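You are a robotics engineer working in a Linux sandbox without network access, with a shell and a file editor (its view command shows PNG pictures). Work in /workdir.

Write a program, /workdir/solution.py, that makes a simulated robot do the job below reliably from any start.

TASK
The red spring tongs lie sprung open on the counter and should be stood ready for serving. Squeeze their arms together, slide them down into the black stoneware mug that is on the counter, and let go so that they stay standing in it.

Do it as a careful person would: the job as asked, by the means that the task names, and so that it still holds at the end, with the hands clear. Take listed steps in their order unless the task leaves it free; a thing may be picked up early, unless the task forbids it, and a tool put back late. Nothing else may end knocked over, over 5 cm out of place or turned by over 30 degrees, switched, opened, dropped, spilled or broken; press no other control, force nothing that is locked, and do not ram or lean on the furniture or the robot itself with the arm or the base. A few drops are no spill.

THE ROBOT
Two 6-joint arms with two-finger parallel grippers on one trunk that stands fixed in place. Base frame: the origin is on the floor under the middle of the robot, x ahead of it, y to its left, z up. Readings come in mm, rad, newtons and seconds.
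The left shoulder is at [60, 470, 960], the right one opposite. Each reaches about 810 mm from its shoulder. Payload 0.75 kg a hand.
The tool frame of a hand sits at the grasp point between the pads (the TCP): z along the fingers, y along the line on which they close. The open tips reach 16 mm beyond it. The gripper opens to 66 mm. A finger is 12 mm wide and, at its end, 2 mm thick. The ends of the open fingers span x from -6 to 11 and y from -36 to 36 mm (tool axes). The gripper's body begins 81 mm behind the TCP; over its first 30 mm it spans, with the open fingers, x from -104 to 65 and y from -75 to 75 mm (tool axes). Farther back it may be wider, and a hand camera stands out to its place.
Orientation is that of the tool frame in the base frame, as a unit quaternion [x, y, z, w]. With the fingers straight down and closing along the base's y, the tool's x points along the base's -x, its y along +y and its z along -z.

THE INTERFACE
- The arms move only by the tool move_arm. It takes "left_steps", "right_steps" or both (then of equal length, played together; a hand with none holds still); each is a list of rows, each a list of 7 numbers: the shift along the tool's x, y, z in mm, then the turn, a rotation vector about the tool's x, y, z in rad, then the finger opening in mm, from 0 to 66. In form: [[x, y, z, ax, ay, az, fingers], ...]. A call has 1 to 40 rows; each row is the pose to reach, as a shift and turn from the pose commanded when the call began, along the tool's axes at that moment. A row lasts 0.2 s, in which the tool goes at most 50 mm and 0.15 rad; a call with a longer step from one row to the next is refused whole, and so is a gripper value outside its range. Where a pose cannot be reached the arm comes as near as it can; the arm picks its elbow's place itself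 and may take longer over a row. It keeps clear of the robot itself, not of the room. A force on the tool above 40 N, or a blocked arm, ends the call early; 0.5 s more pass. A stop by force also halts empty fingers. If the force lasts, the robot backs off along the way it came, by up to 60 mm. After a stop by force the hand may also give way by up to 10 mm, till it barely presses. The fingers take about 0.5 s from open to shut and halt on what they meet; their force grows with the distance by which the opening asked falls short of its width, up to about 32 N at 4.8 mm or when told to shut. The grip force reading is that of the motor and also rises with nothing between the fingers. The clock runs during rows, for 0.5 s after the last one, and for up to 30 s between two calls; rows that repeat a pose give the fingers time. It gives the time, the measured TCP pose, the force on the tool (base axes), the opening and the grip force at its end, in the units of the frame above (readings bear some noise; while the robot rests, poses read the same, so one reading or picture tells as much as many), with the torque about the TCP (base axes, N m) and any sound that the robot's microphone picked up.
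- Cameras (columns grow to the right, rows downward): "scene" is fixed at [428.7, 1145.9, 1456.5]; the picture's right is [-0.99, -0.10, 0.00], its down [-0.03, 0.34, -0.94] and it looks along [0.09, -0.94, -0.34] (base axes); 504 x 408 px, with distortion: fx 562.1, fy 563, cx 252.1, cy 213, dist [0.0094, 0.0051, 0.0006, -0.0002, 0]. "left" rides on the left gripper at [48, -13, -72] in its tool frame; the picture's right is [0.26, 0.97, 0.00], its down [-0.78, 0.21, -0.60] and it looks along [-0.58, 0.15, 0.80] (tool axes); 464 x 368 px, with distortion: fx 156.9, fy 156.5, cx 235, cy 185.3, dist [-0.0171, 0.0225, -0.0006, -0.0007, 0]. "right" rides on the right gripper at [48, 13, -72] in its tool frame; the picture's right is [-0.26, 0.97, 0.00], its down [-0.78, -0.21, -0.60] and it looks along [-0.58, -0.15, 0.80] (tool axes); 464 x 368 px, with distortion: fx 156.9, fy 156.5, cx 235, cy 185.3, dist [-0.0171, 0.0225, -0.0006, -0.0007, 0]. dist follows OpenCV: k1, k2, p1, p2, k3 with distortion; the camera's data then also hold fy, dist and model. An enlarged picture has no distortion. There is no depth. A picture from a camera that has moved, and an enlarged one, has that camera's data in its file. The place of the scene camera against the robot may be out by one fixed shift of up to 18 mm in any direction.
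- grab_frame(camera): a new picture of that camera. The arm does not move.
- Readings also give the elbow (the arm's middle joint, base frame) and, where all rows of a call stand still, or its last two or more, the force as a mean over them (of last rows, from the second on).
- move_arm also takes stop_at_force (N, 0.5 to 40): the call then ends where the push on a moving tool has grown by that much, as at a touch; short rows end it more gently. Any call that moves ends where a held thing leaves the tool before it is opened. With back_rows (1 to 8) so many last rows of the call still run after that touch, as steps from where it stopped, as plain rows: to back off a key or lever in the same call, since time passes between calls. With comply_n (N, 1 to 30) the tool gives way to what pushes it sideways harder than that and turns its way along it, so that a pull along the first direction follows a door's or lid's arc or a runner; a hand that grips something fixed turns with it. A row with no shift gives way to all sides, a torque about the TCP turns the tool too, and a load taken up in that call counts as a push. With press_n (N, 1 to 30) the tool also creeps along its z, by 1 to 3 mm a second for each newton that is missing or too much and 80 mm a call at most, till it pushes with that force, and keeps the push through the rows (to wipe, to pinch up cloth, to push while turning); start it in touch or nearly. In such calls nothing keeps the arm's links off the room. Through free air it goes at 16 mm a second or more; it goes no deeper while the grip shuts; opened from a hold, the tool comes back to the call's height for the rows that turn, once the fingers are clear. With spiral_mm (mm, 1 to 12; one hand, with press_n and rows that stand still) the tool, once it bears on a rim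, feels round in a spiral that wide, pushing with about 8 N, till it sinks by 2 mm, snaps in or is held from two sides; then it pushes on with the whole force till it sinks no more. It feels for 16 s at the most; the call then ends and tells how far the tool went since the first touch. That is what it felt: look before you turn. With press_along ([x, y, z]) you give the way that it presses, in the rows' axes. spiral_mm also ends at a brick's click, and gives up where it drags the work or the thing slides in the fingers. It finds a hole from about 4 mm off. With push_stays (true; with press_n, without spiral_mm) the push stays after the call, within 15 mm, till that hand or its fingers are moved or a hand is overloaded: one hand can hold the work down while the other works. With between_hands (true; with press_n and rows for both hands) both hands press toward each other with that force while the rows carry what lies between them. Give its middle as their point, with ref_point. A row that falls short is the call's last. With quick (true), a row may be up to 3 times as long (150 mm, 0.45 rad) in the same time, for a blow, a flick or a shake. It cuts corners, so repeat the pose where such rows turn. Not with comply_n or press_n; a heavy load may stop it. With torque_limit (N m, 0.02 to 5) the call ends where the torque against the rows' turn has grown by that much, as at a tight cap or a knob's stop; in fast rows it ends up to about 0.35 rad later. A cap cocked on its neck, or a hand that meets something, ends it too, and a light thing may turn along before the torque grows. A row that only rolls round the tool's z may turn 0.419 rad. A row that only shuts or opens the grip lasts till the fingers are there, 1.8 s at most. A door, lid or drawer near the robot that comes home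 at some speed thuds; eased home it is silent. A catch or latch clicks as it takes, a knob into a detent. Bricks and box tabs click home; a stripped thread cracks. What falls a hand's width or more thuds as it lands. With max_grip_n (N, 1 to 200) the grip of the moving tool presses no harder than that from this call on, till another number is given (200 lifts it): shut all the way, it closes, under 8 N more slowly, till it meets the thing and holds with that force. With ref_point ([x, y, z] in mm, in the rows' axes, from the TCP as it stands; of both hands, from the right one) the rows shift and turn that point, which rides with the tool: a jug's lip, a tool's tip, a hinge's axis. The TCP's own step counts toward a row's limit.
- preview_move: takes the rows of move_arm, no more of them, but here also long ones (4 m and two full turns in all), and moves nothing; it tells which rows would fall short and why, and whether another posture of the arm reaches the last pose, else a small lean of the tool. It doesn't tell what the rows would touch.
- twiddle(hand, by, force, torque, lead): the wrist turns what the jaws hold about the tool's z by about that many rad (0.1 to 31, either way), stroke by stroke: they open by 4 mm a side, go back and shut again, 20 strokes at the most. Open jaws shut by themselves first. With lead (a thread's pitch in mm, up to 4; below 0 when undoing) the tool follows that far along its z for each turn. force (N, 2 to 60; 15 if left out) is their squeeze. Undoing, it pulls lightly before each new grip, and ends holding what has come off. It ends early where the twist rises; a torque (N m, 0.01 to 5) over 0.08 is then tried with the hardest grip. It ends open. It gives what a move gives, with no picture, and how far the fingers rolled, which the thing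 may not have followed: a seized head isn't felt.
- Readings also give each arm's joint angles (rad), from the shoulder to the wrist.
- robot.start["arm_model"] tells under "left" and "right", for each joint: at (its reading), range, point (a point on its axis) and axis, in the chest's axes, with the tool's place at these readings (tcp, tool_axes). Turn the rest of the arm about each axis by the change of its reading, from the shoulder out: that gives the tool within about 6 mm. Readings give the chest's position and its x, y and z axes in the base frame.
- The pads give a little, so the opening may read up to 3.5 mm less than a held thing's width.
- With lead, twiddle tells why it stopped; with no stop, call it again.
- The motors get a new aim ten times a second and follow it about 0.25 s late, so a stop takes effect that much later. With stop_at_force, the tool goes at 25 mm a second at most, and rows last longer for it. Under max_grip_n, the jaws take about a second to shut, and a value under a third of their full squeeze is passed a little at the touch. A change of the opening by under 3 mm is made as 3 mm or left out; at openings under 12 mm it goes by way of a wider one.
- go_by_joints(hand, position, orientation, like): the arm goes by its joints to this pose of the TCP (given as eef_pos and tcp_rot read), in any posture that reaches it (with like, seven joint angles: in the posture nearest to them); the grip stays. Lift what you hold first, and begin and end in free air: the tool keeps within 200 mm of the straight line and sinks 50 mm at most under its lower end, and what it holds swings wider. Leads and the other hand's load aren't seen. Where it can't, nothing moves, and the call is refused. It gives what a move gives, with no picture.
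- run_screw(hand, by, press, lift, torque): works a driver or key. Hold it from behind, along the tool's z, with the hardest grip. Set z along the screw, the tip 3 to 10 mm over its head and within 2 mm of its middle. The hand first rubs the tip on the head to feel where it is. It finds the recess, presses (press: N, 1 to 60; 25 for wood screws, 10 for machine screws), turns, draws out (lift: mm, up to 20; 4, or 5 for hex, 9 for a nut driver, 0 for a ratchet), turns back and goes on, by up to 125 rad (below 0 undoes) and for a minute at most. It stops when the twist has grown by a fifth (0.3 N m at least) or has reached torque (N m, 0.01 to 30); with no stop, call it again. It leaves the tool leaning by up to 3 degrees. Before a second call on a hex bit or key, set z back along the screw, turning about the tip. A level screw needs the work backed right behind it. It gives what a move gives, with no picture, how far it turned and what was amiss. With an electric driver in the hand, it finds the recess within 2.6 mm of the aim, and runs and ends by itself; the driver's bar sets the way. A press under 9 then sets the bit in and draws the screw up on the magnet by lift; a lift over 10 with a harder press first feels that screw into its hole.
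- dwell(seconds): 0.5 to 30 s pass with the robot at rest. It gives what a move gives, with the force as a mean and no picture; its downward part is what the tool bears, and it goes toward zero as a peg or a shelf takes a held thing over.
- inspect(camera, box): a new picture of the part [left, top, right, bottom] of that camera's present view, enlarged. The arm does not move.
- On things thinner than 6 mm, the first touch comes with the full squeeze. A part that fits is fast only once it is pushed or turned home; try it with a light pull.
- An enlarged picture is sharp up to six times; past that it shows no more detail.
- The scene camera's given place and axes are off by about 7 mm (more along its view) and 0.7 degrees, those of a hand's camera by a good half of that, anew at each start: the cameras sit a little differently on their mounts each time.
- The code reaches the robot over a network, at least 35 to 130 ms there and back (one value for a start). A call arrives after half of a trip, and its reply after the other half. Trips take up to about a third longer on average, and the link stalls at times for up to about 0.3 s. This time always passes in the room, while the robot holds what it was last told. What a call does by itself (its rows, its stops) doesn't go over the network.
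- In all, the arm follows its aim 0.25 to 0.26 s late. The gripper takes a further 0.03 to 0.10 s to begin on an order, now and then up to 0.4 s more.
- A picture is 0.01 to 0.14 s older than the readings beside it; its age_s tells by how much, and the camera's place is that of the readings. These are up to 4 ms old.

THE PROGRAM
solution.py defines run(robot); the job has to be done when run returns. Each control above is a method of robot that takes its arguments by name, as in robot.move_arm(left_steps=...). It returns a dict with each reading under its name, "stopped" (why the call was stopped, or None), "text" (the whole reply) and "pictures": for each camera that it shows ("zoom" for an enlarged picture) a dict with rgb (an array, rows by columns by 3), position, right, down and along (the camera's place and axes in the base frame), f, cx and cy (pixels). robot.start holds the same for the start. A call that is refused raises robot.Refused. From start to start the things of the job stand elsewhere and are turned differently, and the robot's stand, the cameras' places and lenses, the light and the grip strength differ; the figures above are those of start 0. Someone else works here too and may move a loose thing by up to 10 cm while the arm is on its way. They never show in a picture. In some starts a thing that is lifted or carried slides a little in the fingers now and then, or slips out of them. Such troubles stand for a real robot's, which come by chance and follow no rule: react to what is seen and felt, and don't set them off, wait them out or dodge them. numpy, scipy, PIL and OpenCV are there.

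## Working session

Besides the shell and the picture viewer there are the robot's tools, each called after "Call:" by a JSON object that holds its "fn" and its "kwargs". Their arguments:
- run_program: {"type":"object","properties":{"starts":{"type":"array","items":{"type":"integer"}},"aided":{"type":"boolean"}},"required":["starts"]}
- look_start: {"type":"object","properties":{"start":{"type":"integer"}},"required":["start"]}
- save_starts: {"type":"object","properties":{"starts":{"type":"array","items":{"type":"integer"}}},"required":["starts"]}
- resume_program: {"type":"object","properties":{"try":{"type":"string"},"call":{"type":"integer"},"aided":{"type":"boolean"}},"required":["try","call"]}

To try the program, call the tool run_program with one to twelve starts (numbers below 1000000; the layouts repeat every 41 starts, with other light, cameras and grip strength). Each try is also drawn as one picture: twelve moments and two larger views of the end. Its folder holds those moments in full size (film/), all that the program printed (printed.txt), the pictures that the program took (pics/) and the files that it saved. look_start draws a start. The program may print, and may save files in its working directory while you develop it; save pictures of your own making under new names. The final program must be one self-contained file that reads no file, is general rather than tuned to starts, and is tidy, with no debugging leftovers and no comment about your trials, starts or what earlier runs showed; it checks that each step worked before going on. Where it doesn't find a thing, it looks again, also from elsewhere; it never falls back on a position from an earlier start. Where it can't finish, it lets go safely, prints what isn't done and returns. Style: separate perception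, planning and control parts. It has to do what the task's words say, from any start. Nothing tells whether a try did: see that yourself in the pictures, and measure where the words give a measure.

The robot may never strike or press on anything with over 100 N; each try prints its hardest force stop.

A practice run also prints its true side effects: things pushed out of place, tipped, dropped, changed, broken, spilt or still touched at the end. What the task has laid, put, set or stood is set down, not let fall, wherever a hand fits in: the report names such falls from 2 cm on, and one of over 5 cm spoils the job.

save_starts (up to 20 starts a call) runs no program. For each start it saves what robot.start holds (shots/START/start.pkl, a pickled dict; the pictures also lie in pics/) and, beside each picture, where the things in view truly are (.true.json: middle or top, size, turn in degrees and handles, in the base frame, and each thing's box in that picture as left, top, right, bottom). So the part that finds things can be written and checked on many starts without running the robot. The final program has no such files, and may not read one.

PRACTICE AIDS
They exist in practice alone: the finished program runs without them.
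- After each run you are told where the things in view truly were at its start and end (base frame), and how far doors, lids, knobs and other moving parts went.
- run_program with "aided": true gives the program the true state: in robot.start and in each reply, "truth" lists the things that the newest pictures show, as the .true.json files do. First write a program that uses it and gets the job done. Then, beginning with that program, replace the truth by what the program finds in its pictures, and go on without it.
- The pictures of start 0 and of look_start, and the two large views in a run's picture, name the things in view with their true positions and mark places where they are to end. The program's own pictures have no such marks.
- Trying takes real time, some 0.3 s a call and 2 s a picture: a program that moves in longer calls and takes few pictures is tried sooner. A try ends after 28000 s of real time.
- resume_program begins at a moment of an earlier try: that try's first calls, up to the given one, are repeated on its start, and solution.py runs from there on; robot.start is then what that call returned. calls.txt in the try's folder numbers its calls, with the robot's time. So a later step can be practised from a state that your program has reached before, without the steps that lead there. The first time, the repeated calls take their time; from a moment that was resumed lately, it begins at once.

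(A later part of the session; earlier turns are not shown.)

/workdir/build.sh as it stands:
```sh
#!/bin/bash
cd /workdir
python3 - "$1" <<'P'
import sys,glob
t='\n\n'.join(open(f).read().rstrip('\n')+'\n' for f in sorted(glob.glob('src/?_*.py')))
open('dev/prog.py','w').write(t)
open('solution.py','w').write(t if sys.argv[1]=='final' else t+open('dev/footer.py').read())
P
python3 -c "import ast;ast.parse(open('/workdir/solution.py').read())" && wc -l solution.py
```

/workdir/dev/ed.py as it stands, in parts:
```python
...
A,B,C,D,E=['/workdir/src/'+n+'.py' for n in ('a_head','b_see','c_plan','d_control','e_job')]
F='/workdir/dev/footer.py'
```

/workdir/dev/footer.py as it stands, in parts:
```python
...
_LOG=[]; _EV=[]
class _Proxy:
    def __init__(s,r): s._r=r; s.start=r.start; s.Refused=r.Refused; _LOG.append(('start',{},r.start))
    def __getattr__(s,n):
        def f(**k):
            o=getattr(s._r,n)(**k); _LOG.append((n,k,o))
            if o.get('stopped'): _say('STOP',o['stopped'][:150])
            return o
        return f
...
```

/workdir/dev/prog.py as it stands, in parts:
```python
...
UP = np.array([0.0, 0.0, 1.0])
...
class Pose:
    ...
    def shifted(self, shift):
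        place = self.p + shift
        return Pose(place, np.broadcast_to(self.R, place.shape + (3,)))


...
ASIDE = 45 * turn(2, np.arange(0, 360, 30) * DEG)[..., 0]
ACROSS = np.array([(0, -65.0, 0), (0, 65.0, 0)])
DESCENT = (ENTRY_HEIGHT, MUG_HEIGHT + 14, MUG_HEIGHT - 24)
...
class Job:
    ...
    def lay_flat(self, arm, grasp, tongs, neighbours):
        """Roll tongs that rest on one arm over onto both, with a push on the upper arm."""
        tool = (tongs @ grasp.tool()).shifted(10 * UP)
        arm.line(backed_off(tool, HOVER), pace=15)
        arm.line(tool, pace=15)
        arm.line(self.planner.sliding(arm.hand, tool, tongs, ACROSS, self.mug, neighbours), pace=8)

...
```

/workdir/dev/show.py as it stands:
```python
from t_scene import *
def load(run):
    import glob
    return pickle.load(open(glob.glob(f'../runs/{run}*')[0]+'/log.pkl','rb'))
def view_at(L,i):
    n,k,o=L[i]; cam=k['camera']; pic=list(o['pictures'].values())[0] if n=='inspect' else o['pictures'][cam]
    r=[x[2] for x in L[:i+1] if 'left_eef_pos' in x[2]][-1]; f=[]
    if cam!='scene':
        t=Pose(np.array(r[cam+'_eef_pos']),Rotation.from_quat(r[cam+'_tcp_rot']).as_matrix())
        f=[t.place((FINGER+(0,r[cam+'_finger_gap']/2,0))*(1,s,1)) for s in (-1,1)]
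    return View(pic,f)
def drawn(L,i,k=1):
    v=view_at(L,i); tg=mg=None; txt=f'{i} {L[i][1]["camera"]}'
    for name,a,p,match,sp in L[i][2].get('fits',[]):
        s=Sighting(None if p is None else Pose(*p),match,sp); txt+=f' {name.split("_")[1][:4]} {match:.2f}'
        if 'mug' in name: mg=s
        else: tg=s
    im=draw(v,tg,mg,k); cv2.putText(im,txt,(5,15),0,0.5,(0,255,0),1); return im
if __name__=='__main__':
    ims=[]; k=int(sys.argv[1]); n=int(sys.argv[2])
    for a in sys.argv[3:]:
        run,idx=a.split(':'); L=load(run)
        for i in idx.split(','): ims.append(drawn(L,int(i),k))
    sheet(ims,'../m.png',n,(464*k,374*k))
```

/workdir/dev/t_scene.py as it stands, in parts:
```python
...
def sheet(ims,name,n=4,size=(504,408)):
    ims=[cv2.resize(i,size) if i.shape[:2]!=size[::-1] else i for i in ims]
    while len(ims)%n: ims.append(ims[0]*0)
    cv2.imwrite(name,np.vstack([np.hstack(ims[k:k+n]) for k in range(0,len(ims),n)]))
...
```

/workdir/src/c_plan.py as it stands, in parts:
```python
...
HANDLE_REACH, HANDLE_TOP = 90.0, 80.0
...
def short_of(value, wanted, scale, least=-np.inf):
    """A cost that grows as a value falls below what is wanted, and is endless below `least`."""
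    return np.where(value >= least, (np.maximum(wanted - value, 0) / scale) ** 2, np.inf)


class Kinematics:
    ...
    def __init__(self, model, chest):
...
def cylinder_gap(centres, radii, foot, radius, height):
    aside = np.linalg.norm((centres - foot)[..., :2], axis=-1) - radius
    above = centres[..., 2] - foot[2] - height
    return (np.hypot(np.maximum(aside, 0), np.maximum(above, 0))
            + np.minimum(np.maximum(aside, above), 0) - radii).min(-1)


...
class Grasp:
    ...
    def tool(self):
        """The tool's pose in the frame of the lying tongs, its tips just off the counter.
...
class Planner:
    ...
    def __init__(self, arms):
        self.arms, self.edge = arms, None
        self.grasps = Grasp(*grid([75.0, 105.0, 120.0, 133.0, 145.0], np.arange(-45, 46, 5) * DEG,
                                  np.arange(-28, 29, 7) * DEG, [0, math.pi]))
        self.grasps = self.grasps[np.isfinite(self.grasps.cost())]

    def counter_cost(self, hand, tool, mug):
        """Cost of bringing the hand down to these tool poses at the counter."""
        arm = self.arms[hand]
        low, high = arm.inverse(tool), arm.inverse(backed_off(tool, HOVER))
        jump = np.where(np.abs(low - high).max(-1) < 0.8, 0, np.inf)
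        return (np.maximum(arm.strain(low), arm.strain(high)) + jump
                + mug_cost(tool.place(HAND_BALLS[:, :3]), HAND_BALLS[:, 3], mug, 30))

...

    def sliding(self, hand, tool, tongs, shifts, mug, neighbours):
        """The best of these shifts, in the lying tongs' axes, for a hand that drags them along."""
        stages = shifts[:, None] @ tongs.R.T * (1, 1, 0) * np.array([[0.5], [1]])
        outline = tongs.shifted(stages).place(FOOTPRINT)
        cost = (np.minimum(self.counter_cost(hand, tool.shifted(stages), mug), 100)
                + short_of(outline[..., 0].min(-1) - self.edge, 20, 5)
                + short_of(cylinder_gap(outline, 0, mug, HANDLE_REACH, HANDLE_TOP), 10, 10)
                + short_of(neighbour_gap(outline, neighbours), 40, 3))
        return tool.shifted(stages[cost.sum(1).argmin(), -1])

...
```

Call:
{"fn": "run_program", "kwargs": {"starts": [0,5,12,63,82], "aided": true}}

```text
start 0: the program ran to its end; ended at 128 s after 64 calls; force stops 0; side effects: none; picture: runs/016_start0/film.png
truly, at the start (base frame, mm): tongs middle [602.0, 196.0, 935.0], turned -63.0 degrees; fat mug top [729.0, -130.0, 924.0], turned -85.0 degrees
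truly, at the end (base frame, mm): tongs middle [686.0, -155.0, 1052.0], turned 20.0 degrees; fat mug top [729.0, -130.0, 924.0], turned -85.0 degrees; left front burner knob middle [480.0, -725.0, 935.0], turned to 0.0 degrees (shut 0.0, open 240.0)
truly, parts that move: left front burner knob turns from 0 (shut) to 240 (open) degrees: 0 at the start, 0 to 0 on the way, 0 at the end; top cutlery drawer slides from 0 (shut) to 420 (open) mm: 0 at the start, 0 to 0 on the way, 0 at the end; coffee drawer slides from 0 (shut) to 420 (open) mm: 0 at the start, 0 to 0 on the way, 0 at the end
Done: the tongs stand in the mug.

start 5: the program ran to its end; ended at 127 s after 65 calls; force stops 0; side effects: none; picture: runs/016_start5/film.png
truly, at the start (base frame, mm): tongs middle [550.0, 161.0, 935.0], turned 27.0 degrees; fat mug top [636.0, -109.0, 924.0], turned -118.0 degrees; stoneware mug middle [628.0, -124.0, 966.0], turned -118.0 degrees
truly, at the end (base frame, mm): tongs middle [623.0, -155.0, 1054.0], turned 64.0 degrees; fat mug top [636.0, -109.0, 924.0], turned -118.0 degrees; left front burner knob middle [480.0, -725.0, 935.0], turned to 0.0 degrees (shut 0.0, open 240.0)
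truly, parts that move: left front burner knob turns from 0 (shut) to 240 (open) degrees: 0 at the start, 0 to 0 on the way, 0 at the end; top cutlery drawer slides from 0 (shut) to 420 (open) mm: 0 at the start, 0 to 0 on the way, 0 at the end
Done: the tongs stand in the mug.

start 12: the program ran to its end; ended at 150 s after 74 calls; force stops 0; side effects: none; picture: runs/016_start12/film.png
truly, at the start (base frame, mm): tongs middle [671.0, 200.0, 935.0], turned -29.0 degrees; fat mug top [705.0, -159.0, 924.0], turned 136.0 degrees
truly, at the end (base frame, mm): tongs middle [676.0, -189.0, 1059.0], turned 31.0 degrees; left front burner knob middle [480.0, -725.0, 935.0], turned to 0.0 degrees (shut 0.0, open 240.0)
truly, parts that move: top cutlery drawer slides from 0 (shut) to 420 (open) mm: 0 at the start, 0 to 0 on the way, 0 at the end; coffee drawer slides from 0 (shut) to 420 (open) mm: 0 at the start, 0 to 0 on the way, 0 at the end; left front burner knob turns from 0 (shut) to 240 (open) degrees: 0 at the start, 0 to 0 on the way, 0 at the end
Starting over: the tongs moved away from under the hand.
Done: the tongs stand in the mug.

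start 63: the program ran to its end; ended at 83 s after 42 calls; force stops 0; side effects: none; picture: runs/016_start63/film.png
truly, at the start (base frame, mm): tongs middle [603.0, 184.0, 935.0], turned 9.0 degrees; stoneware mug middle [542.0, -41.0, 966.0], turned 123.0 degrees
truly, at the end (base frame, mm): tongs middle [504.0, -50.0, 1057.0], turned -20.0 degrees; fat mug top [551.0, -55.0, 924.0], turned 123.0 degrees; left front burner knob middle [480.0, -725.0, 935.0], turned to 0.0 degrees (shut 0.0, open 240.0)
truly, parts that move: top cutlery drawer slides from 0 (shut) to 420 (open) mm: 0 at the start, 0 to 0 on the way, 0 at the end; left front burner knob turns from 0 (shut) to 240 (open) degrees: 0 at the start, 0 to 0 on the way, 0 at the end
Done: the tongs stand in the mug.

start 82: the program ran to its end; ended at 142 s after 76 calls; force stops 0; side effects: none; picture: runs/016_start82/film.png
truly, at the start (base frame, mm): tongs middle [602.0, 196.0, 935.0], turned -63.0 degrees; fat mug top [729.0, -130.0, 924.0], turned -85.0 degrees
truly, at the end (base frame, mm): tongs middle [701.0, -170.0, 1053.0], turned 44.0 degrees; fat mug top [729.0, -130.0, 924.0], turned -85.0 degrees; left front burner knob middle [480.0, -725.0, 935.0], turned to 0.0 degrees (shut 0.0, open 240.0)
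truly, parts that move: left front burner knob turns from 0 (shut) to 240 (open) degrees: 0 at the start, 0 to 0 on the way, 0 at the end; top cutlery drawer slides from 0 (shut) to 420 (open) mm: 0 at the start, 0 to 0 on the way, 0 at the end; coffee drawer slides from 0 (shut) to 420 (open) mm: 0 at the start, 0 to 0 on the way, 0 at the end
Starting over: the tongs moved away from under the hand.
Done: the tongs stand in the mug.
```

```bash
cd /workdir; head -24 runs/014_start22/events.txt | cut -c1-170; head -20 runs/014_start22/calls.txt | cut -c1-120
```

```text
[1] find_mug scene grab 0.77 [546. -70. 942.] lean [0. 0.] err [ -5. -15.  22.] 0.4s
[2] find_mug left grab 0.27 [301. 532. 891.] lean [-0. -1.] err [-250.  587.  -29.] 0.0s
[3] find_mug right grab 0.92 [537. -53. 915.] lean [ 2. -1.] err [-14.   2.  -5.] 0.2s
[4] find_lying_tongs scene grab 0.75 [568. 147. 951.] dir [ 0.99  0.15 -0.01] sp 0.113 err [ -6. -18.  16.] 0.7s
[4] plan left s120 p20 r-7 f0 relay False
[5] follow right [ 296. -470. 1186.] err [-4.2 -0.4  5.6] q [ 0.  -0.6  1.7 -0.   1.6  0. ] F15 gap 66.0 t6.8
[6] follow left [ 536.  177. 1066.] err [1.1 0.5 0.7] q [-0.6  0.5  0.9  0.1  1.4 -0.8] F24 gap 66.0 t13.3
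[7] find_lying_tongs left grab 0.93 [564. 165. 934.] dir [ 0.98  0.21 -0.02] sp 0.110 err [-10.  -0.  -1.] 0.1s
[7] plan left s120 p20 r-7 f0 relay False
[8] follow left [571. 171. 990.] err [ 0.5 -0.3  0.2] q [-0.6  0.7  0.9  0.2  1.3 -0.8] F21 gap 66.0 t15.9
[9] track_lying_tongs left grab 0.00  0.1s
[10] follow left [ 531.  193. 1040.] err [-0.9 -0.9 -5.1] q [-0.6  0.5  1.   0.2  1.4 -0.8] F25 gap 66.0 t17.9
[11] follow left [ 295.  471. 1186.] err [-5.2  1.3  5.6] q [ 0.  -0.6  1.7 -0.   1.6  0. ] F13 gap 66.0 t22.4
[12] find_mug scene grab 0.77 [545. -69. 942.] lean [1. 0.] err [ -6. -14.  22.] 0.4s
[13] find_lying_tongs scene grab 0.80 [630. 117. 951.] dir [ 0.98  0.18 -0.  ] sp 0.113 err [ -6. -17.  16.] 0.7s
[13] plan left s105 p30 r-14 f0 relay False
[14] follow left [ 570.  150. 1058.] err [ 1.6  1.7 -8.2] q [-0.6  0.5  0.9  0.2  1.2 -0.9] F25 gap 66.0 t29.4
[15] find_lying_tongs left grab 0.87 [630. 135. 932.] dir [ 0.98  0.22 -0.04] sp 0.112 err [-6.  1. -3.] 0.1s
[15] plan left s105 p30 r-14 f0 relay False
[16] follow left [609. 143. 989.] err [ 0.9 -0.4  0.4] q [-0.6  0.7  0.8  0.2  1.1 -0.9] F19 gap 66.0 t32.1
[17] track_lying_tongs left grab 0.89 [631. 135. 933.] dir [ 0.97  0.22 -0.06] sp 0.115 err [-5.  1. -2.] 0.0s
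[18] follow left [622. 140. 970.] err [-0.1 -0.7 -0.3] q [-0.6  0.8  0.7  0.2  1.2 -0.9] F31 gap 66.0 t33.9
[19] track_lying_tongs left grab 0.89 [632. 135. 934.] dir [ 0.97  0.22 -0.05] sp 0.112 err [-4.  1. -1.] 0.0s
[20] follow left [633. 140. 949.] err [-0.6  1.8 -2.7] q [-0.6  0.8  0.7  0.2  1.1 -0.9] F16 gap 66.0 t35.5
1 0.1 s grab_frame
2 0.7 s grab_frame
3 0.9 s grab_frame
4 1.2 s grab_frame
5 6.8 s move_arm
6 13.3 s move_arm
7 13.4 s grab_frame
8 15.9 s move_arm
9 16.0 s grab_frame
10 17.9 s move_arm
11 22.4 s move_arm
12 22.7 s grab_frame
13 23.3 s grab_frame
14 29.4 s move_arm
15 29.5 s grab_frame
16 32.1 s move_arm
17 32.3 s grab_frame
18 33.9 s move_arm
19 34.0 s grab_frame
20 35.5 s move_arm
```

Call:
{"fn": "resume_program", "kwargs": {"try": "014_start22", "call": 11, "aided": true}}

```text
start 22: the program ran to its end; ended at 23 s after 0 calls; force stops 0; side effects: none; picture: runs/017_start22/film.png
truly, at the start (base frame, mm): tongs middle [603.0, 184.0, 935.0], turned 9.0 degrees; fat mug top [551.0, -55.0, 924.0], turned 123.0 degrees; stoneware mug middle [542.0, -41.0, 966.0], turned 123.0 degrees
truly, at the end (base frame, mm): tongs middle [665.0, 153.0, 935.0], turned 9.0 degrees; fat mug top [551.0, -55.0, 924.0], turned 123.0 degrees; left front burner knob middle [480.0, -725.0, 935.0], turned to 0.0 degrees (shut 0.0, open 240.0)
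truly, parts that move: left front burner knob turns from 0 (shut) to 240 (open) degrees: 0 at the start, 0 to 0 on the way, 0 at the end; top cutlery drawer slides from 0 (shut) to 420 (open) mm: 0 at the start, 0 to 0 on the way, 0 at the end
Traceback (most recent call last):
  File "solution.py", line 1741, in run
    try: _run(_Proxy(robot))
         ~~~~^^^^^^^^^^^^^^^
  File "solution.py", line 1673, in run
    job = Job(robot)
  File "solution.py", line 1287, in __init__
    self.rig = Rig(robot)
               ~~~^^^^^^^
  File "solution.py", line 1139, in __init__
    self.cameras[hand] = self.cameras[hand].moved(arm.tool.inverse())
                         ~~~~~~~~~~~~^^^^^^
KeyError: 'left'
```

```bash
cd /workdir; python3 - <<'P'
import sys; sys.path.insert(0,'/workdir/dev'); from ed import *
sub(F,"    def __init__(s,r): s._r=r; s.start=r.start; s.Refused=r.Refused; _LOG.append(('start',{},r.start))\n",
"""    def __init__(s,r):
        s._r=r; s.start=dict(r.start); s.Refused=r.Refused
        if len(s.start.get('pictures') or {})<3:
            s.start['pictures']={c:r.grab_frame(camera=c)['pictures'][c] for c in ('scene','left','right')}
        _LOG.append(('start',{},s.start))
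""")
P
./build.sh dev
```

```text
1752 solution.py
```

Call:
{"fn": "resume_program", "kwargs": {"try": "014_start22", "call": 11, "aided": true}}

```text
start 22: the program ran to its end; ended at 118 s after 54 calls; force stops 0; side effects: none; picture: runs/018_start22/film.png
truly, at the start (base frame, mm): tongs middle [603.0, 184.0, 935.0], turned 9.0 degrees; fat mug top [551.0, -55.0, 924.0], turned 123.0 degrees; stoneware mug middle [542.0, -41.0, 966.0], turned 123.0 degrees
truly, at the end (base frame, mm): tongs middle [517.0, -20.0, 1053.0], turned -55.0 degrees; fat mug top [551.0, -55.0, 924.0], turned 124.0 degrees; left front burner knob middle [480.0, -725.0, 935.0], turned to 0.0 degrees (shut 0.0, open 240.0)
truly, parts that move: left front burner knob turns from 0 (shut) to 240 (open) degrees: 0 at the start, 0 to 0 on the way, 0 at the end; top cutlery drawer slides from 0 (shut) to 420 (open) mm: 0 at the start, 0 to 0 on the way, 0 at the end
Done: the tongs stand in the mug.
```

```bash
cd /workdir; head -34 runs/018_start22/events.txt | cut -c1-170; grep -h -E "locate_edge|approach|sliding" runs/016*/events.txt
```

```text
[1] find_mug scene grab 0.76 [546. -68. 942.] lean [1. 0.] err [ -5. -13.  22.] 0.5s
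[2] find_mug left grab 0.22 [653. 551. 916.] lean [-0. -0.] err [102. 606.  -4.] 0.1s
[3] find_mug right grab 0.54 [ 723. -361.  895.] lean [-0.  1.] err [ 172. -306.  -25.] 0.2s
[4] find_mug right insp 0.00  0.0s
[5] follow left [ 392.  256. 1182.] err [-1.7  3.2 -2.6] q [-0.5 -0.1  1.3 -0.2  1.5  0.1] F15 gap 66.0 t27.9
[6] find_mug left grab 0.48 [ 705. -143.  915.] lean [ 1. -2.] err [154. -88.  -5.] 0.2s
[7] find_mug left insp 0.40 [ 671. -161.  915.] lean [ 0. -1.] err [ 120. -106.   -5.] 0.1s
[8] find_mug scene grab 0.74 [545. -69. 942.] lean [1. 0.] err [ -6. -14.  22.] 0.5s
[9] find_mug scene insp 0.72 [547. -61. 944.] lean [1. 2.] err [-4. -6. 24.] 0.1s
[10] follow left [ 297.  470. 1184.] err [-2.9  0.   4.4] q [-0.  -0.6  1.7  0.   1.6 -0. ] F12 gap 66.0 t32.9
[11] follow right [ 396. -202. 1185.] err [2.1 0.  0.2] q [ 0.6  0.   1.2  0.1  1.5 -0. ] F19 gap 66.0 t36.6
[12] find_mug right grab 0.88 [542. -50. 918.] lean [ 2. -1.] err [-9.  5. -2.] 0.3s
[15] locate_edge 366.0
[16] find_lying_tongs scene grab 0.81 [630. 116. 951.] dir [ 0.98  0.18 -0.  ] sp 0.113 err [ -6. -18.  16.] 0.8s
[16] plan left s105 p30 r-14 f0 relay False
[17] follow right [ 296. -470. 1184.] err [-3.5 -0.1  4.1] q [ 0.  -0.6  1.7 -0.   1.6  0. ] F13 gap 66.0 t42.5
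[18] follow left [ 572.  146. 1058.] err [ 3.5 -1.9 -7.6] q [-0.6  0.6  0.9  0.2  1.2 -0.9] F23 gap 66.0 t47.5
[19] find_lying_tongs left grab 0.86 [629. 135. 934.] dir [ 0.98  0.22 -0.03] sp 0.112 err [-7.  1. -1.] 0.1s
[19] plan left s105 p30 r-14 f0 relay False
[19] approach on_side False neighbours 116 gap 5
[20] follow left [608. 143. 990.] err [0.3 0.2 0. ] q [-0.6  0.7  0.8  0.2  1.1 -0.9] F16 gap 66.0 t50.4
[21] track_lying_tongs left grab 0.87 [630. 135. 935.] dir [ 0.97  0.22 -0.05] sp 0.112 err [-6.  1.  0.] 0.0s
[22] follow left [620. 140. 971.] err [-1.2  0.3 -1.1] q [-0.6  0.8  0.7  0.2  1.1 -0.9] F31 gap 66.0 t52.0
[23] track_lying_tongs left grab 0.86 [632. 135. 935.] dir [ 0.97  0.22 -0.05] sp 0.113 err [-4.  1.  0.] 0.0s
[24] follow left [633. 139. 952.] err [-0.3 -0.2 -1.5] q [-0.6  0.8  0.7  0.2  1.1 -0.9] F27 gap 66.0 t53.7
[25] track_lying_tongs left grab 0.88 [633. 135. 936.] dir [ 0.97  0.22 -0.04] sp 0.111 err [-3.  1.  1.] 0.0s
[26] grip left gap 46.0 0.1
[27] touch_down [636. 137. 942.] F[ 3. -3.  9.] t58.4
[28] grip left gap 34.0 3.4
[28] sliding [-44. -10.   0.]
[29] STOP stopped in row 4 (left hand): the held thing left the tool; the commanded pose is now the measured one
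[30] follow left [599. 134. 940.] err [ 6.2  5.8 -3.4] q [-0.6  0.7  1.   0.2  0.9 -1. ] F26 gap 33.6 t65.3
[31] grip left gap 12.4 20.0
[32] follow left [ 556.  153. 1033.] err [ -0.1  -0.9 -11.6] q [-0.6  0.5  1.   0.2  1.1 -1. ] F10 gap 12.4 t69.2
[6] locate_edge 378.0
[10] approach on_side False neighbours 0 gap inf
[32] approach on_side False neighbours 0 gap inf
[6] locate_edge 370.0
[10] approach on_side False neighbours 0 gap inf
[18] approach on_side False neighbours 0 gap inf
[42] approach on_side False neighbours 0 gap inf
[8] locate_edge 384.0
[13] approach on_side False neighbours 0 gap inf
[36] approach on_side False neighbours 0 gap inf
[6] locate_edge 378.0
[10] approach on_side False neighbours 47 gap 60
[6] locate_edge 378.0
[10] approach on_side False neighbours 0 gap inf
[18] approach on_side False neighbours 0 gap inf
[41] approach on_side False neighbours 0 gap inf
```

View /workdir/runs/018_start22/film.png

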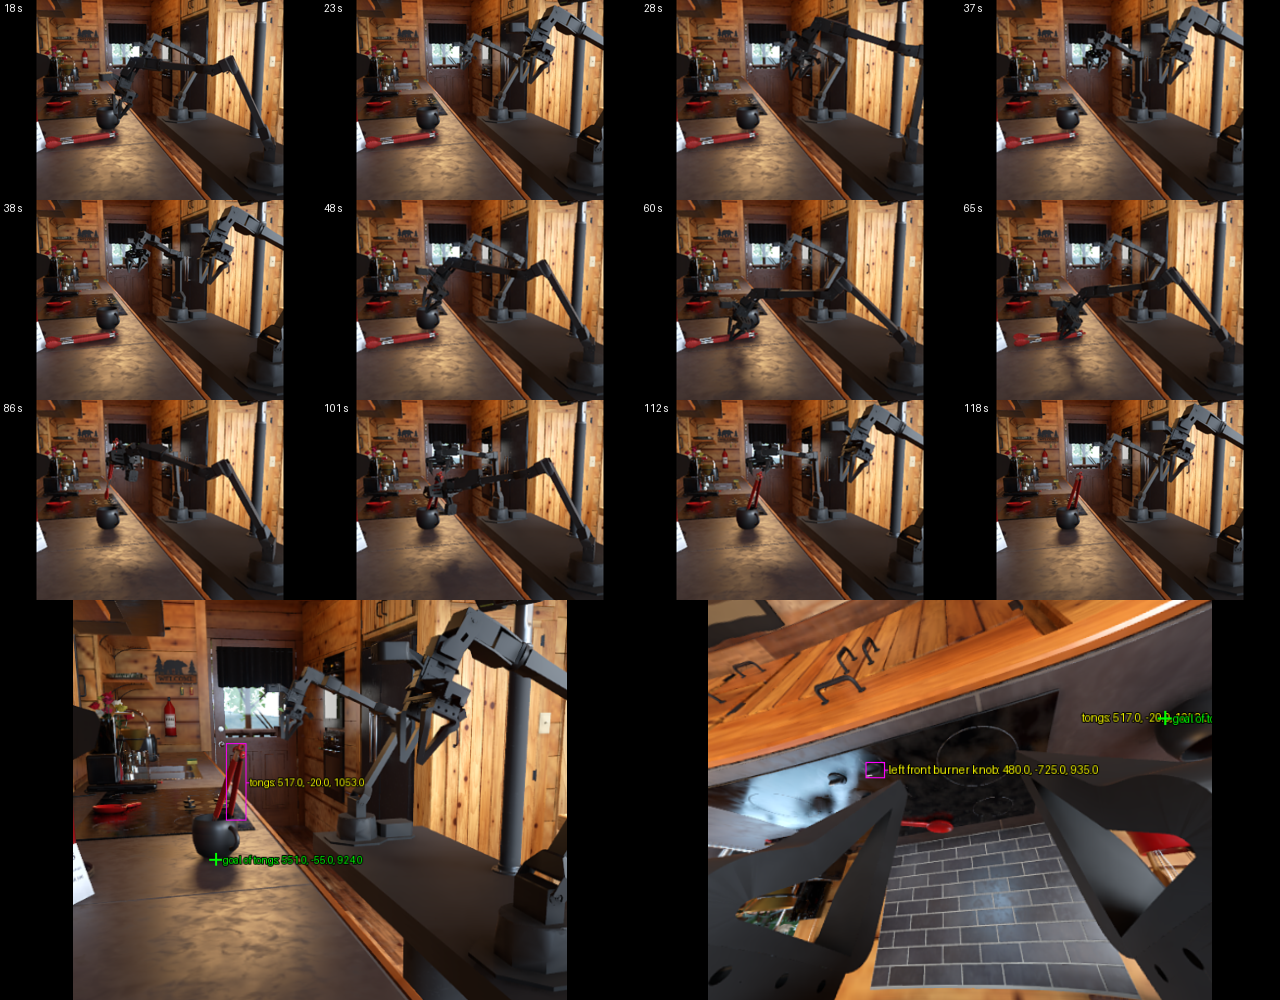

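Call:
{"fn": "resume_program", "kwargs": {"try": "015_start46", "call": 24, "aided": true}}

```text
start 46: the program ran to its end; ended at 169 s after 68 calls; force stops 0; side effects: none; picture: runs/019_start46/film.png
truly, at the start (base frame, mm): tongs middle [550.0, 160.0, 935.0], turned 27.0 degrees; fat mug top [636.0, -109.0, 924.0], turned -118.0 degrees; stoneware mug middle [628.0, -124.0, 966.0], turned -118.0 degrees
truly, at the end (base frame, mm): tongs middle [593.0, -132.0, 1054.0], turned 39.0 degrees; fat mug top [636.0, -110.0, 924.0], turned -119.0 degrees; left front burner knob middle [480.0, -725.0, 935.0], turned to 0.0 degrees (shut 0.0, open 240.0)
truly, parts that move: left front burner knob turns from 0 (shut) to 240 (open) degrees: 0 at the start, 0 to 0 on the way, 0 at the end; top cutlery drawer slides from 0 (shut) to 420 (open) mm: 0 at the start, 0 to 0 on the way, 0 at the end
Starting over: the tongs lay on their side.
Starting over: the tongs lay on their side.
Done: the tongs stand in the mug.
```

Call:
{"fn": "resume_program", "kwargs": {"try": "015_start54", "call": 32, "aided": true}}

```text
start 54: the program ran to its end; ended at 217 s after 75 calls; force stops 0; side effects: none; picture: runs/020_start54/film.png
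truly, at the start (base frame, mm): tongs middle [447.0, 99.0, 935.0], turned 40.0 degrees; fat mug top [422.0, -140.0, 924.0], turned -75.0 degrees; stoneware mug middle [426.0, -156.0, 966.0], turned -75.0 degrees; coffee drawer middle [536.0, 602.0, 747.0], slid to 0.0 (shut 0.0, open 420.0)
truly, at the end (base frame, mm): tongs middle [422.0, -134.0, 1064.0], turned -91.0 degrees; fat mug top [422.0, -140.0, 924.0], turned -75.0 degrees; left front burner knob middle [430.0, -725.0, 935.0], turned to 0.0 degrees (shut 0.0, open 240.0); stoneware mug middle [426.0, -156.0, 966.0], turned -75.0 degrees; left back burner knob middle [540.0, -725.0, 935.0], turned to 0.0 degrees (shut 0.0, open 240.0)
truly, parts that move: coffee drawer slides from 0 (shut) to 420 (open) mm: 0 at the start, 0 to 0 on the way, 0 at the end; left front burner knob turns from 0 (shut) to 240 (open) degrees: 0 at the start, 0 to 0 on the way, 0 at the end; left back burner knob turns from 0 (shut) to 240 (open) degrees: 0 at the start, 0 to 0 on the way, 0 at the end; top cutlery drawer slides from 0 (shut) to 420 (open) mm: 0 at the start, 0 to 0 on the way, 0 at the end
Starting over: no steady view of the tongs.
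Starting over: the tongs were not under the hand.
Starting over: the tongs lay on their side.
Done: the tongs stand in the mug.
```

```bash
cd /workdir; grep -v -E "follow|find_mug" runs/019_start46/events.txt | head -24 | cut -c1-150; echo;  grep -v -E "find_mug" runs/020_start54/events.txt | head -64 | cut -c1-150
```

```text
[10] locate_edge 378.0
[11] find_lying_tongs scene grab 0.85 [517.  -8. 932.] dir [ 1.   -0.05  0.02] sp 0.109 err [15.  0. -7.] 1.2s
[11] plan right s105 p25 r14 f0 relay False
[14] find_lying_tongs right grab 0.70 [493. -11. 941.] dir [ 0.99 -0.12 -0.04] sp 0.108 err [-9. -3.  2.] 1.0s
[14] plan right s105 p25 r14 f0 relay False
[14] approach on_side True neighbours 0 gap inf
[16] sliding [ -8. -65.   0.]
[22] find_lying_tongs scene grab 0.86 [512. -43. 930.] dir [0.99 0.13 0.02] sp 0.110 err [14. -3. -9.] 1.3s
[22] plan right s105 p25 r7 f0 relay False
[24] find_lying_tongs right grab 0.54 [493. -43. 939.] dir [ 1.    0.07 -0.04] sp 0.111 err [-5. -3.  0.] 0.9s
[24] plan right s105 p25 r7 f0 relay False
[24] approach on_side True neighbours 0 gap inf
[26] sliding [  4. -65.   0.]
[31] find_lying_tongs scene grab 0.70 [472. -21. 938.] dir [0.86 0.51 0.02] sp 0.110 err [18. 14.  4.] 1.2s
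[32] find_lying_tongs scene insp 0.63 [470. -33. 932.] dir [0.86 0.51 0.02] sp 0.109 err [16.  2. -2.] 1.3s
[32] plan right s120 p25 r0 f0 relay False
[34] find_lying_tongs right grab 0.90 [444. -39. 940.] dir [ 0.88  0.47 -0.03] sp 0.109 err [-10.  -4.   6.] 0.2s
[34] plan right s120 p20 r0 f0 relay False
[34] approach on_side False neighbours 0 gap inf
[36] track_lying_tongs right grab 0.86 [446. -39. 939.] dir [ 0.88  0.47 -0.03] sp 0.111 err [-8. -4.  5.] 0.0s
[38] track_lying_tongs right grab 0.84 [447. -38. 939.] dir [ 0.88  0.48 -0.01] sp 0.111 err [-7. -3.  5.] 0.1s
[40] track_lying_tongs right grab 0.89 [450. -37. 939.] dir [ 0.88  0.47 -0.05] sp 0.112 err [-4. -2.  5.] 0.0s
[41] grip right gap 47.9 0.2
[42] touch_down [468. -27. 937.] F[ 4.  8. 17.] t111.0

[7] locate_edge 324.0
[8] find_lying_tongs scene grab 0.85 [436.   1. 934.] dir [ 0.88  0.47 -0.01] sp 0.115 err [  2. -55.  -5.] 0.9s
[8] plan right s133 p25 r0 f0 relay False
[9] follow right [ 420.  -27. 1054.] err [-2.2 -0.4 -6.8] q [ 1.   0.5  0.9 -0.2  1.3  0.5] F25 gap 66.1 t62.2
[10] find_lying_tongs right grab 0.54 [429.  40. 939.] dir [ 0.88  0.47 -0.04] sp 0.112 err [ -5. -16.  -0.] 1.0s
[10] plan right s105 p30 r0 f0 relay False
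[11] follow right [ 388.   -4. 1068.] err [-0.4 -1.5  4.6] q [ 1.1  0.5  0.9 -0.3  1.3  0.6] F20 gap 66.1 t65.8
[12] find_lying_tongs right grab 0.72 [450.  50. 937.] dir [-0.87 -0.49 -0.02] sp 0.112 err [16. -6. -2.] 0.9s
[12] plan left s105 p0 r7 f1 relay False
[13] follow right [ 299. -467. 1184.] err [-0.8  3.1  4.1] q [ 0.  -0.6  1.7 -0.   1.6  0. ] F14 gap 66.1 t72.6
[14] follow left [ 407.   83. 1067.] err [ 2.1 -1.  -0.9] q [-0.8  0.5  0.8 -0.   1.7 -1.3] F26 gap 66.1 t77.5
[15] find_lying_tongs left grab 0.71 [435.  68. 936.] dir [ 0.86  0.51 -0.01] sp 0.112 err [ 1. 12. -3.] 0.8s
[15] plan right s105 p30 r7 f0 relay False
[16] follow left [ 298.  471. 1184.] err [-1.8  0.7  4.1] q [-0.  -0.6  1.7  0.   1.6  0. ] F14 gap 66.1 t83.3
[17] follow right [ 399.   15. 1054.] err [  1.1   0.8 -10.3] q [ 1.   0.5  1.  -0.1  1.1  0.5] F9 gap 66.1 t88.7
[18] find_lying_tongs right grab 0.71 [453.  54. 937.] dir [-0.86 -0.5  -0.01] sp 0.113 err [19. -2. -2.] 0.7s
[18] plan left s105 p0 r7 f1 relay False
[19] follow right [ 295. -474. 1187.] err [-4.6 -3.6  6.8] q [-0.  -0.6  1.7 -0.   1.6 -0. ] F12 gap 66.1 t95.5
[22] find_lying_tongs scene grab 0.83 [436.  -2. 933.] dir [ 0.89  0.46 -0.01] sp 0.116 err [  2. -58.  -6.] 1.2s
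[22] plan right s133 p25 r0 f0 relay False
[23] follow right [ 424.  -26. 1057.] err [ 2.   3.4 -4.1] q [ 0.9  0.5  0.9 -0.2  1.3  0.5] F27 gap 66.1 t103.0
[24] find_lying_tongs right grab 0.49 [431.  41. 940.] dir [ 0.88  0.48 -0.06] sp 0.113 err [ -3. -15.   1.] 1.0s
[25] follow right [ 296. -471. 1187.] err [-4.1 -0.5  6.9] q [ 0.  -0.6  1.7 -0.   1.6  0. ] F13 gap 66.1 t109.4
[28] follow left [ 398.  253. 1184.] err [ 3.8  0.5 -1.1] q [-0.5 -0.1  1.3 -0.2  1.5  0.1] F17 gap 66.1 t113.6
[29] find_lying_tongs left grab 0.84 [429.  80. 917.] dir [0.85 0.52 0.03] sp 0.114 err [ -5.  24. -22.] 1.2s
[29] plan left s105 p0 r-7 f1 relay False
[30] follow left [ 406.  121. 1065.] err [ 1.3 -1.2 -1.1] q [-0.8  0.4  1.  -0.   1.6  1.8] F17 gap 66.1 t121.4
[31] find_lying_tongs left grab 0.83 [443.  74. 934.] dir [0.85 0.52 0.06] sp 0.116 err [ 9. 18. -5.] 0.7s
[31] plan left s105 p5 r-7 f1 relay False
[31] approach on_side True neighbours 0 gap inf
[32] follow left [444.  81. 998.] err [-0.9 -1.5 -3.4] q [-0.8  0.6  0.9  0.1  1.5  1.8] F26 gap 66.1 t124.7
[33] follow left [452.  82. 953.] err [ 0.9  2.5 -3.2] q [-0.8  0.6  1.   0.1  1.4  1.8] F10 gap 66.1 t126.5
[33] sliding [-34.  56.   0.]
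[34] follow left [417. 135. 955.] err [-0.9 -0.1 -1.1] q [-0.8  0.4  1.4  0.1  1.2  1.8] F23 gap 66.1 t129.4
[35] follow left [ 417.  136. 1044.] err [ 0.2  0.8 -1.2] q [-0.8  0.4  1.1  0.1  1.5  1.8] F12 gap 66.1 t131.2
[36] follow left [ 294.  473. 1187.] err [-6.3  3.4  7.1] q [ 0.  -0.6  1.7 -0.   1.6  0. ] F15 gap 66.1 t139.5
[39] find_lying_tongs scene grab 0.77 [416.  50. 940.] dir [ 0.79  0.61 -0.01] sp 0.115 err [  3. -39.   5.] 0.6s
[39] plan right s105 p30 r0 f0 relay False
[40] follow right [ 392.   25. 1054.] err [ 0.3  2.1 -5.1] q [ 1.   0.5  0.9 -0.2  1.2  0.4] F25 gap 66.1 t146.6
[41] find_lying_tongs right grab 0.92 [409.  73. 931.] dir [ 0.8   0.6  -0.03] sp 0.110 err [ -4. -16.  -4.] 0.2s
[41] plan right s105 p30 r7 f0 relay False
[41] approach on_side False neighbours 0 gap inf
[42] follow right [401.  58. 985.] err [ 2.8 -0.5  0.3] q [ 1.   0.7  0.9 -0.1  1.1  0.4] F7 gap 66.1 t149.3
[43] track_lying_tongs right grab 0.91 [409.  75. 931.] dir [ 0.79  0.61 -0.04] sp 0.113 err [ -4. -14.  -4.] 0.0s
[44] follow right [407.  68. 962.] err [ 1.2 -0.7 -3.3] q [ 1.   0.7  0.8 -0.1  1.1  0.4] F17 gap 66.1 t150.8
[45] track_lying_tongs right grab 0.91 [409.  76. 932.] dir [ 0.79  0.61 -0.04] sp 0.112 err [ -4. -13.  -3.] 0.0s
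[46] follow right [410.  77. 945.] err [-1.5 -1.  -0.8] q [ 1.   0.8  0.8 -0.1  1.1  0.4] F30 gap 66.1 t152.3
[47] track_lying_tongs right grab 0.88 [410.  77. 933.] dir [ 0.79  0.61 -0.06] sp 0.114 err [ -3. -12.  -2.] 0.0s
[48] grip right gap 44.8 0.0
[49] touch_down [411.  80. 938.] F[ 2.  5. 11.] t156.8
[50] grip right gap 12.2 30.7
[51] follow right [ 386.   43. 1029.] err [ -1.5   0.6 -16.2] q [ 1.   0.6  0.9 -0.1  1.2  0.4] F12 gap 12.2 t160.5
[53] follow right [ 420. -144. 1221.] err [-2.3 -4.6  2.9] q [ 1.1  0.2  1.1 -1.   1.5 -1.9] F23 gap 12.2 t170.6
[54] follow left [ 424.   72. 1174.] err [ 3.9 -1.6 -5.6] q [-0.5  0.3  1.  -0.9  1.4  1.1] F22 gap 66.1 t176.8
[55] find_held_tongs left insp 0.79 [ 411. -136. 1184.] dir [ 0.    0.04 -1.  ] sp -0.014 err [ -8.  -9. -30.] 0.3s
[55] corrected tips [ -2.  -2. 140.] -> [ -5.  -2. 123.] spin [-0. -1. -1.] misfit 1.6 from [[-6.0, -11.0, 118.0]] true foot 124.0 tilt 90
[56] follow left [ 295.   29. 1180.] err [0.3 0.5 0.4] q [-1.1 -0.1  1.6  0.   0.7 -0.1] F16 gap 66.1 t180.7
[57] find_held_tongs left insp 0.60 [ 432. -157. 1190.] dir [-0.08  0.19 -0.98] sp -0.012 err [ 13. -29. -24.] 0.2s
[57] corrected tips [ -3.  -3. 141.] -> [ -5.  -2. 121.] spin [-0. -2. -2.] misfit 7.7 from [[-6.0, -11.0, 118.0], [-4.0, -2.0, 119.0]] true foot 124.
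[58] follow left [ 422.   73. 1174.] err [-1.   0.8  0.2] q [-0.5  0.3  1.  -0.9  1.4  1.1] F16 gap 66.1 t184.5
[59] follow right [ 418. -132. 1244.] err [-0.3 -0.4  5.4] q [ 1.1  0.2  1.1 -1.   1.4 -2. ] F6 gap 12.2 t186.3
[60] stays True 0.83/0.83 [ 0.  0. -0.]
[60] find_held_tongs left insp 0.76 [ 411. -119. 1210.] dir [ 0.06  0.04 -1.  ] sp -0.013 err [ -6.  -5. -26.] 0.2s
[60] corrected tips [  1.   2. 142.] -> [  3.   4. 143.] spin [ 0.  1. -0.] misfit 2.2 from [[3.0, 9.0, 144.0]] true foot 147.0 tilt 93
```

```bash
cd /workdir; python3 - <<'P'
import sys; sys.path.insert(0,'/workdir/dev'); from ed import *
sub(C,'''    def sliding(self, hand''','''    def toppling(self, hand, tongs, grasp, mug):
        """Where to straddle tongs on their side: as far towards their tips as the arm reaches."""
        further = np.arange(0, 220 - grasp.station, 15)
        tools = (tongs @ grasp.tool()).shifted(further[:, None] * tongs.R[:, 0] + 15 * UP)
        return tools[(self.counter_cost(hand, tools, mug) - further / 15).argmin()]

    def sliding(self, hand''')
sub(E,"tool = (tongs @ grasp.tool()).shifted(10 * UP)","tool = self.planner.toppling(arm.hand, tongs, grasp, self.mug)")
P
./build.sh dev
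```

```text
1758 solution.py
```

Call:
{"fn": "resume_program", "kwargs": {"try": "015_start46", "call": 24, "aided": true}}

```text
start 46: the program ran to its end; ended at 233 s after 98 calls; force stops 0; side effects: none; picture: runs/021_start46/film.png
truly, at the start (base frame, mm): tongs middle [550.0, 160.0, 935.0], turned 27.0 degrees; fat mug top [636.0, -109.0, 924.0], turned -118.0 degrees; stoneware mug middle [628.0, -124.0, 966.0], turned -118.0 degrees
truly, at the end (base frame, mm): tongs middle [592.0, -132.0, 1054.0], turned 39.0 degrees; fat mug top [636.0, -110.0, 924.0], turned -119.0 degrees; left front burner knob middle [480.0, -725.0, 935.0], turned to 0.0 degrees (shut 0.0, open 240.0)
truly, parts that move: left front burner knob turns from 0 (shut) to 240 (open) degrees: 0 at the start, 0 to 0 on the way, 0 at the end; top cutlery drawer slides from 0 (shut) to 420 (open) mm: 0 at the start, 0 to 0 on the way, 0 at the end
Starting over: the tongs lay on their side.
Starting over: the tongs lay on their side.
Starting over: the tongs lay on their side.
Starting over: the tongs lay on their side.
Starting over: the tongs lay on their side.
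Done: the tongs stand in the mug.
```

Call:
{"fn": "resume_program", "kwargs": {"try": "015_start54", "call": 32, "aided": true}}

```text
start 54: the program ran to its end; ended at 155 s after 61 calls; force stops 0; side effects: none; picture: runs/022_start54/film.png
truly, at the start (base frame, mm): tongs middle [447.0, 99.0, 935.0], turned 40.0 degrees; fat mug top [422.0, -140.0, 924.0], turned -75.0 degrees; stoneware mug middle [426.0, -156.0, 966.0], turned -75.0 degrees; coffee drawer middle [536.0, 602.0, 747.0], slid to 0.0 (shut 0.0, open 420.0)
truly, at the end (base frame, mm): tongs middle [412.0, -136.0, 1060.0], turned -39.0 degrees; fat mug top [422.0, -140.0, 924.0], turned -75.0 degrees; left front burner knob middle [430.0, -725.0, 935.0], turned to 0.0 degrees (shut 0.0, open 240.0); stoneware mug middle [426.0, -156.0, 966.0], turned -75.0 degrees; left back burner knob middle [540.0, -725.0, 935.0], turned to 0.0 degrees (shut 0.0, open 240.0)
truly, parts that move: coffee drawer slides from 0 (shut) to 420 (open) mm: 0 at the start, 0 to 0 on the way, 0 at the end; left front burner knob turns from 0 (shut) to 240 (open) degrees: 0 at the start, 0 to 0 on the way, 0 at the end; left back burner knob turns from 0 (shut) to 240 (open) degrees: 0 at the start, 0 to 0 on the way, 0 at the end; top cutlery drawer slides from 0 (shut) to 420 (open) mm: 0 at the start, 0 to 0 on the way, 0 at the end
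Starting over: the tongs lay on their side.
Done: the tongs stand in the mug.
```

```bash
cd /workdir; grep -v -E "find_mug" runs/021_start46/events.txt | grep -E -B2 -A1 "sliding" | cut -c1-130; grep -E "find_lying_tongs right" runs/021_start46/events.txt | cut -c1-130; cd dev; python3 - <<'P'
from show import *
L=load('021_start46'); idx=[i for i,(n,k,o) in enumerate(L) if k.get('camera')=='right' and any(f[0]=='find_lying_tongs' for f in o.get('fits',[]))]
sheet([drawn(L,i) for i in idx[:6]],'../m.png',3,(464,374))
P
```

```text
[15] follow right [ 476.  -19. 1004.] err [ 0.2  1.5 -2.9] q [ 0.9  0.7  0.8 -0.3  1.2  1.1] F27 gap 66.0 t56.7
[16] follow right [497. -15. 968.] err [ 1.4 -1.7  0.6] q [ 0.9  0.7  0.8 -0.3  1.2  1.1] F26 gap 66.0 t58.3
[16] sliding [ -8. -64.   0.]
[17] follow right [487. -76. 964.] err [-1.   2.2 -3.5] q [ 0.8  0.5  1.2 -0.3  1.   1.1] F24 gap 66.0 t61.2
--
[24] follow right [ 479.  -46. 1004.] err [ 0.8 -1.3 -0.4] q [ 0.9  0.6  0.9 -0.3  1.2  0.9] F23 gap 66.0 t79.3
[25] follow right [499. -40. 964.] err [ 1.8 -0.9 -0.6] q [ 0.8  0.7  0.9 -0.3  1.2  0.9] F24 gap 66.0 t81.1
[25] sliding [  3. -65.   0.]
[26] follow right [ 498. -101.  961.] err [-1.8  2.8 -3.1] q [ 0.8  0.5  1.2 -0.2  1.   0.8] F23 gap 66.0 t84.1
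--
[34] follow right [ 487.  -81. 1004.] err [ 0.  -0.5 -1.4] q [ 0.8  0.6  1.  -0.1  1.2  0.5] F23 gap 66.0 t101.6
[35] follow right [501. -74. 962.] err [ 0.5 -2.2 -2.3] q [ 0.8  0.6  1.  -0.1  1.2  0.6] F15 gap 66.0 t103.4
[35] sliding [ 16. -63.   0.]
[36] follow right [ 516. -131.  962.] err [-0.3  3.7 -1.9] q [ 0.6  0.5  1.2 -0.   1.   0.4] F24 gap 66.0 t106.3
--
[43] follow right [ 402. -172. 1006.] err [ 2.   0.6 -0.5] q [0.7 0.3 1.4 0.1 1.3 0.2] F20 gap 66.0 t122.8
[44] follow right [ 400. -165.  964.] err [-0.9 -0.   1.7] q [0.7 0.3 1.5 0.1 1.2 0.2] F6 gap 66.0 t124.5
[44] sliding [ 31. -57.   0.]
[45] follow right [ 432. -224.  960.] err [ 0.2 -1.5 -2. ] q [ 0.5  0.3  1.5  0.1  1.2 -0. ] F14 gap 66.0 t127.3
--
[55] follow right [ 498. -111.  997.] err [-1.4  0.6 -5.2] q [ 0.7  0.5  1.1 -0.1  1.2  0.2] F8 gap 66.0 t147.0
[56] follow right [ 513. -104.  957.] err [-0.   0.6 -3. ] q [ 0.7  0.6  1.1 -0.1  1.1  0.2] F6 gap 66.0 t148.6
[56] sliding [-31.  57.   0.]
[57] follow right [483. -47. 960.] err [0.9 0.1 0.3] q [ 0.8  0.7  0.9 -0.1  1.2  0.4] F26 gap 66.0 t151.3
[14] find_lying_tongs right grab 0.66 [493. -11. 939.] dir [ 0.99 -0.12 -0.03] sp 0.112 err [-9. -3.  0.] 0.9s
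[23] find_lying_tongs right grab 0.54 [492. -39. 939.] dir [ 1.    0.04 -0.04] sp 0.109 err [-7. -3.  0.] 0.8s
[33] find_lying_tongs right grab 0.75 [479. -76. 950.] dir [ 0.97  0.25 -0.02] sp 0.113 err [-21.  -7.  11.] 0.8s
[42] find_lying_tongs right grab 0.76 [ 503. -108.  939.] dir [-0.88 -0.48 -0.01] sp 0.112 err [-9. -5.  0.] 0.8s
[52] find_lying_tongs right grab 0.65 [ 491. -114.  947.] dir [-0.87 -0.5  -0.  ] sp 0.114 err [-21. -11.   8.] 0.8s
[54] find_lying_tongs right grab 0.74 [ 506. -108.  946.] dir [ 0.88  0.47 -0.04] sp 0.113 err [-6. -5.  7.] 0.9s
[64] find_lying_tongs right grab 0.95 [481. -73. 936.] dir [ 0.81  0.59 -0.02] sp 0.109 err [-10.  -4.   1.] 0.2s
```

View /workdir/m.png

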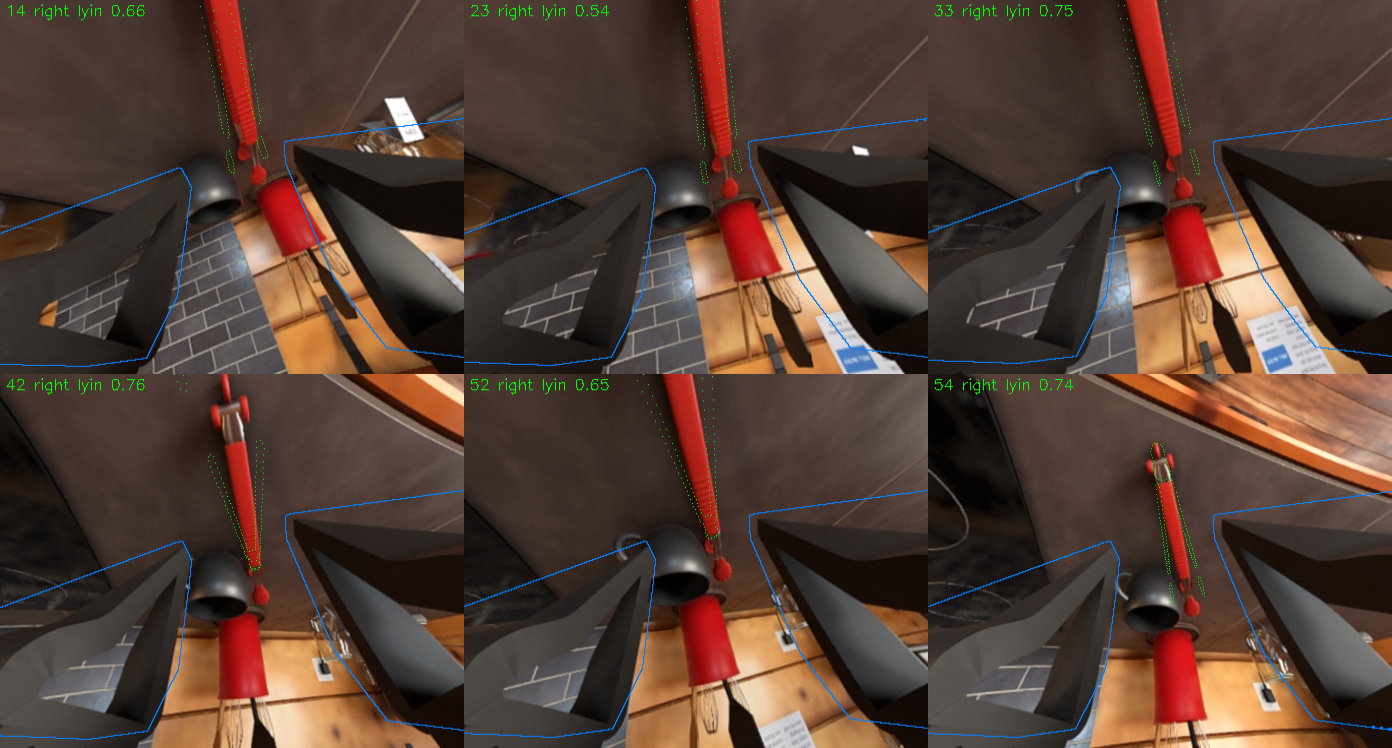

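```bash
cd /workdir; python3 - <<'P'
import sys; sys.path.insert(0,'/workdir/dev'); from ed import *
sub(C,'''                + short_of(cylinder_gap(outline, 0, mug, HANDLE_REACH, HANDLE_TOP), 10, 10)
''','''                + short_of(cylinder_gap(outline, 0, mug, HANDLE_REACH, HANDLE_TOP), 10, 3)
''')
sub(E,"ACROSS = np.array([(0, -65.0, 0), (0, 65.0, 0)])","ACROSS = np.array([(x, y, 0) for x in (0, -30) for y in (-65, 65)], float)")
P
./build.sh dev; grep -n -A4 "^def cylinder_gap" src/c_plan.py
```

```text
1758 solution.py
100:def cylinder_gap(centres, radii, foot, radius, height):
101-    aside = np.linalg.norm((centres - foot)[..., :2], axis=-1) - radius
102-    above = centres[..., 2] - foot[2] - height
103-    return (np.hypot(np.maximum(aside, 0), np.maximum(above, 0))
104-            + np.minimum(np.maximum(aside, above), 0) - radii).min(-1)
```

Call:
{"fn": "resume_program", "kwargs": {"try": "015_start46", "call": 24, "aided": true}}

```text
start 46: the program ran to its end; ended at 309 s after 119 calls; force stops 0; side effects: none; picture: runs/023_start46/film.png
truly, at the start (base frame, mm): tongs middle [550.0, 160.0, 935.0], turned 27.0 degrees; fat mug top [636.0, -109.0, 924.0], turned -118.0 degrees; stoneware mug middle [628.0, -124.0, 966.0], turned -118.0 degrees
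truly, at the end (base frame, mm): tongs middle [533.0, 12.0, 928.0], turned -17.0 degrees; fat mug top [636.0, -109.0, 924.0], turned -118.0 degrees; left front burner knob middle [480.0, -725.0, 935.0], turned to 0.0 degrees (shut 0.0, open 240.0)
truly, parts that move: left front burner knob turns from 0 (shut) to 240 (open) degrees: 0 at the start, 0 to 0 on the way, 0 at the end; top cutlery drawer slides from 0 (shut) to 420 (open) mm: 0 at the start, 0 to 0 on the way, 0 at the end
Starting over: the tongs lay on their side.
Starting over: the tongs lay on their side.
Starting over: the tongs lay on their side.
Starting over: the tongs lay on their side.
Starting over: the tongs lay on their side.
Starting over: the tongs lay on their side.
Starting over: the tongs lay on their side.
Starting over: the tongs lay on their side.
Starting over: the tongs lay on their side.
Starting over: the tongs lay on their side.
Not done: the tongs do not stand in the mug, because no attempt succeeded.
```

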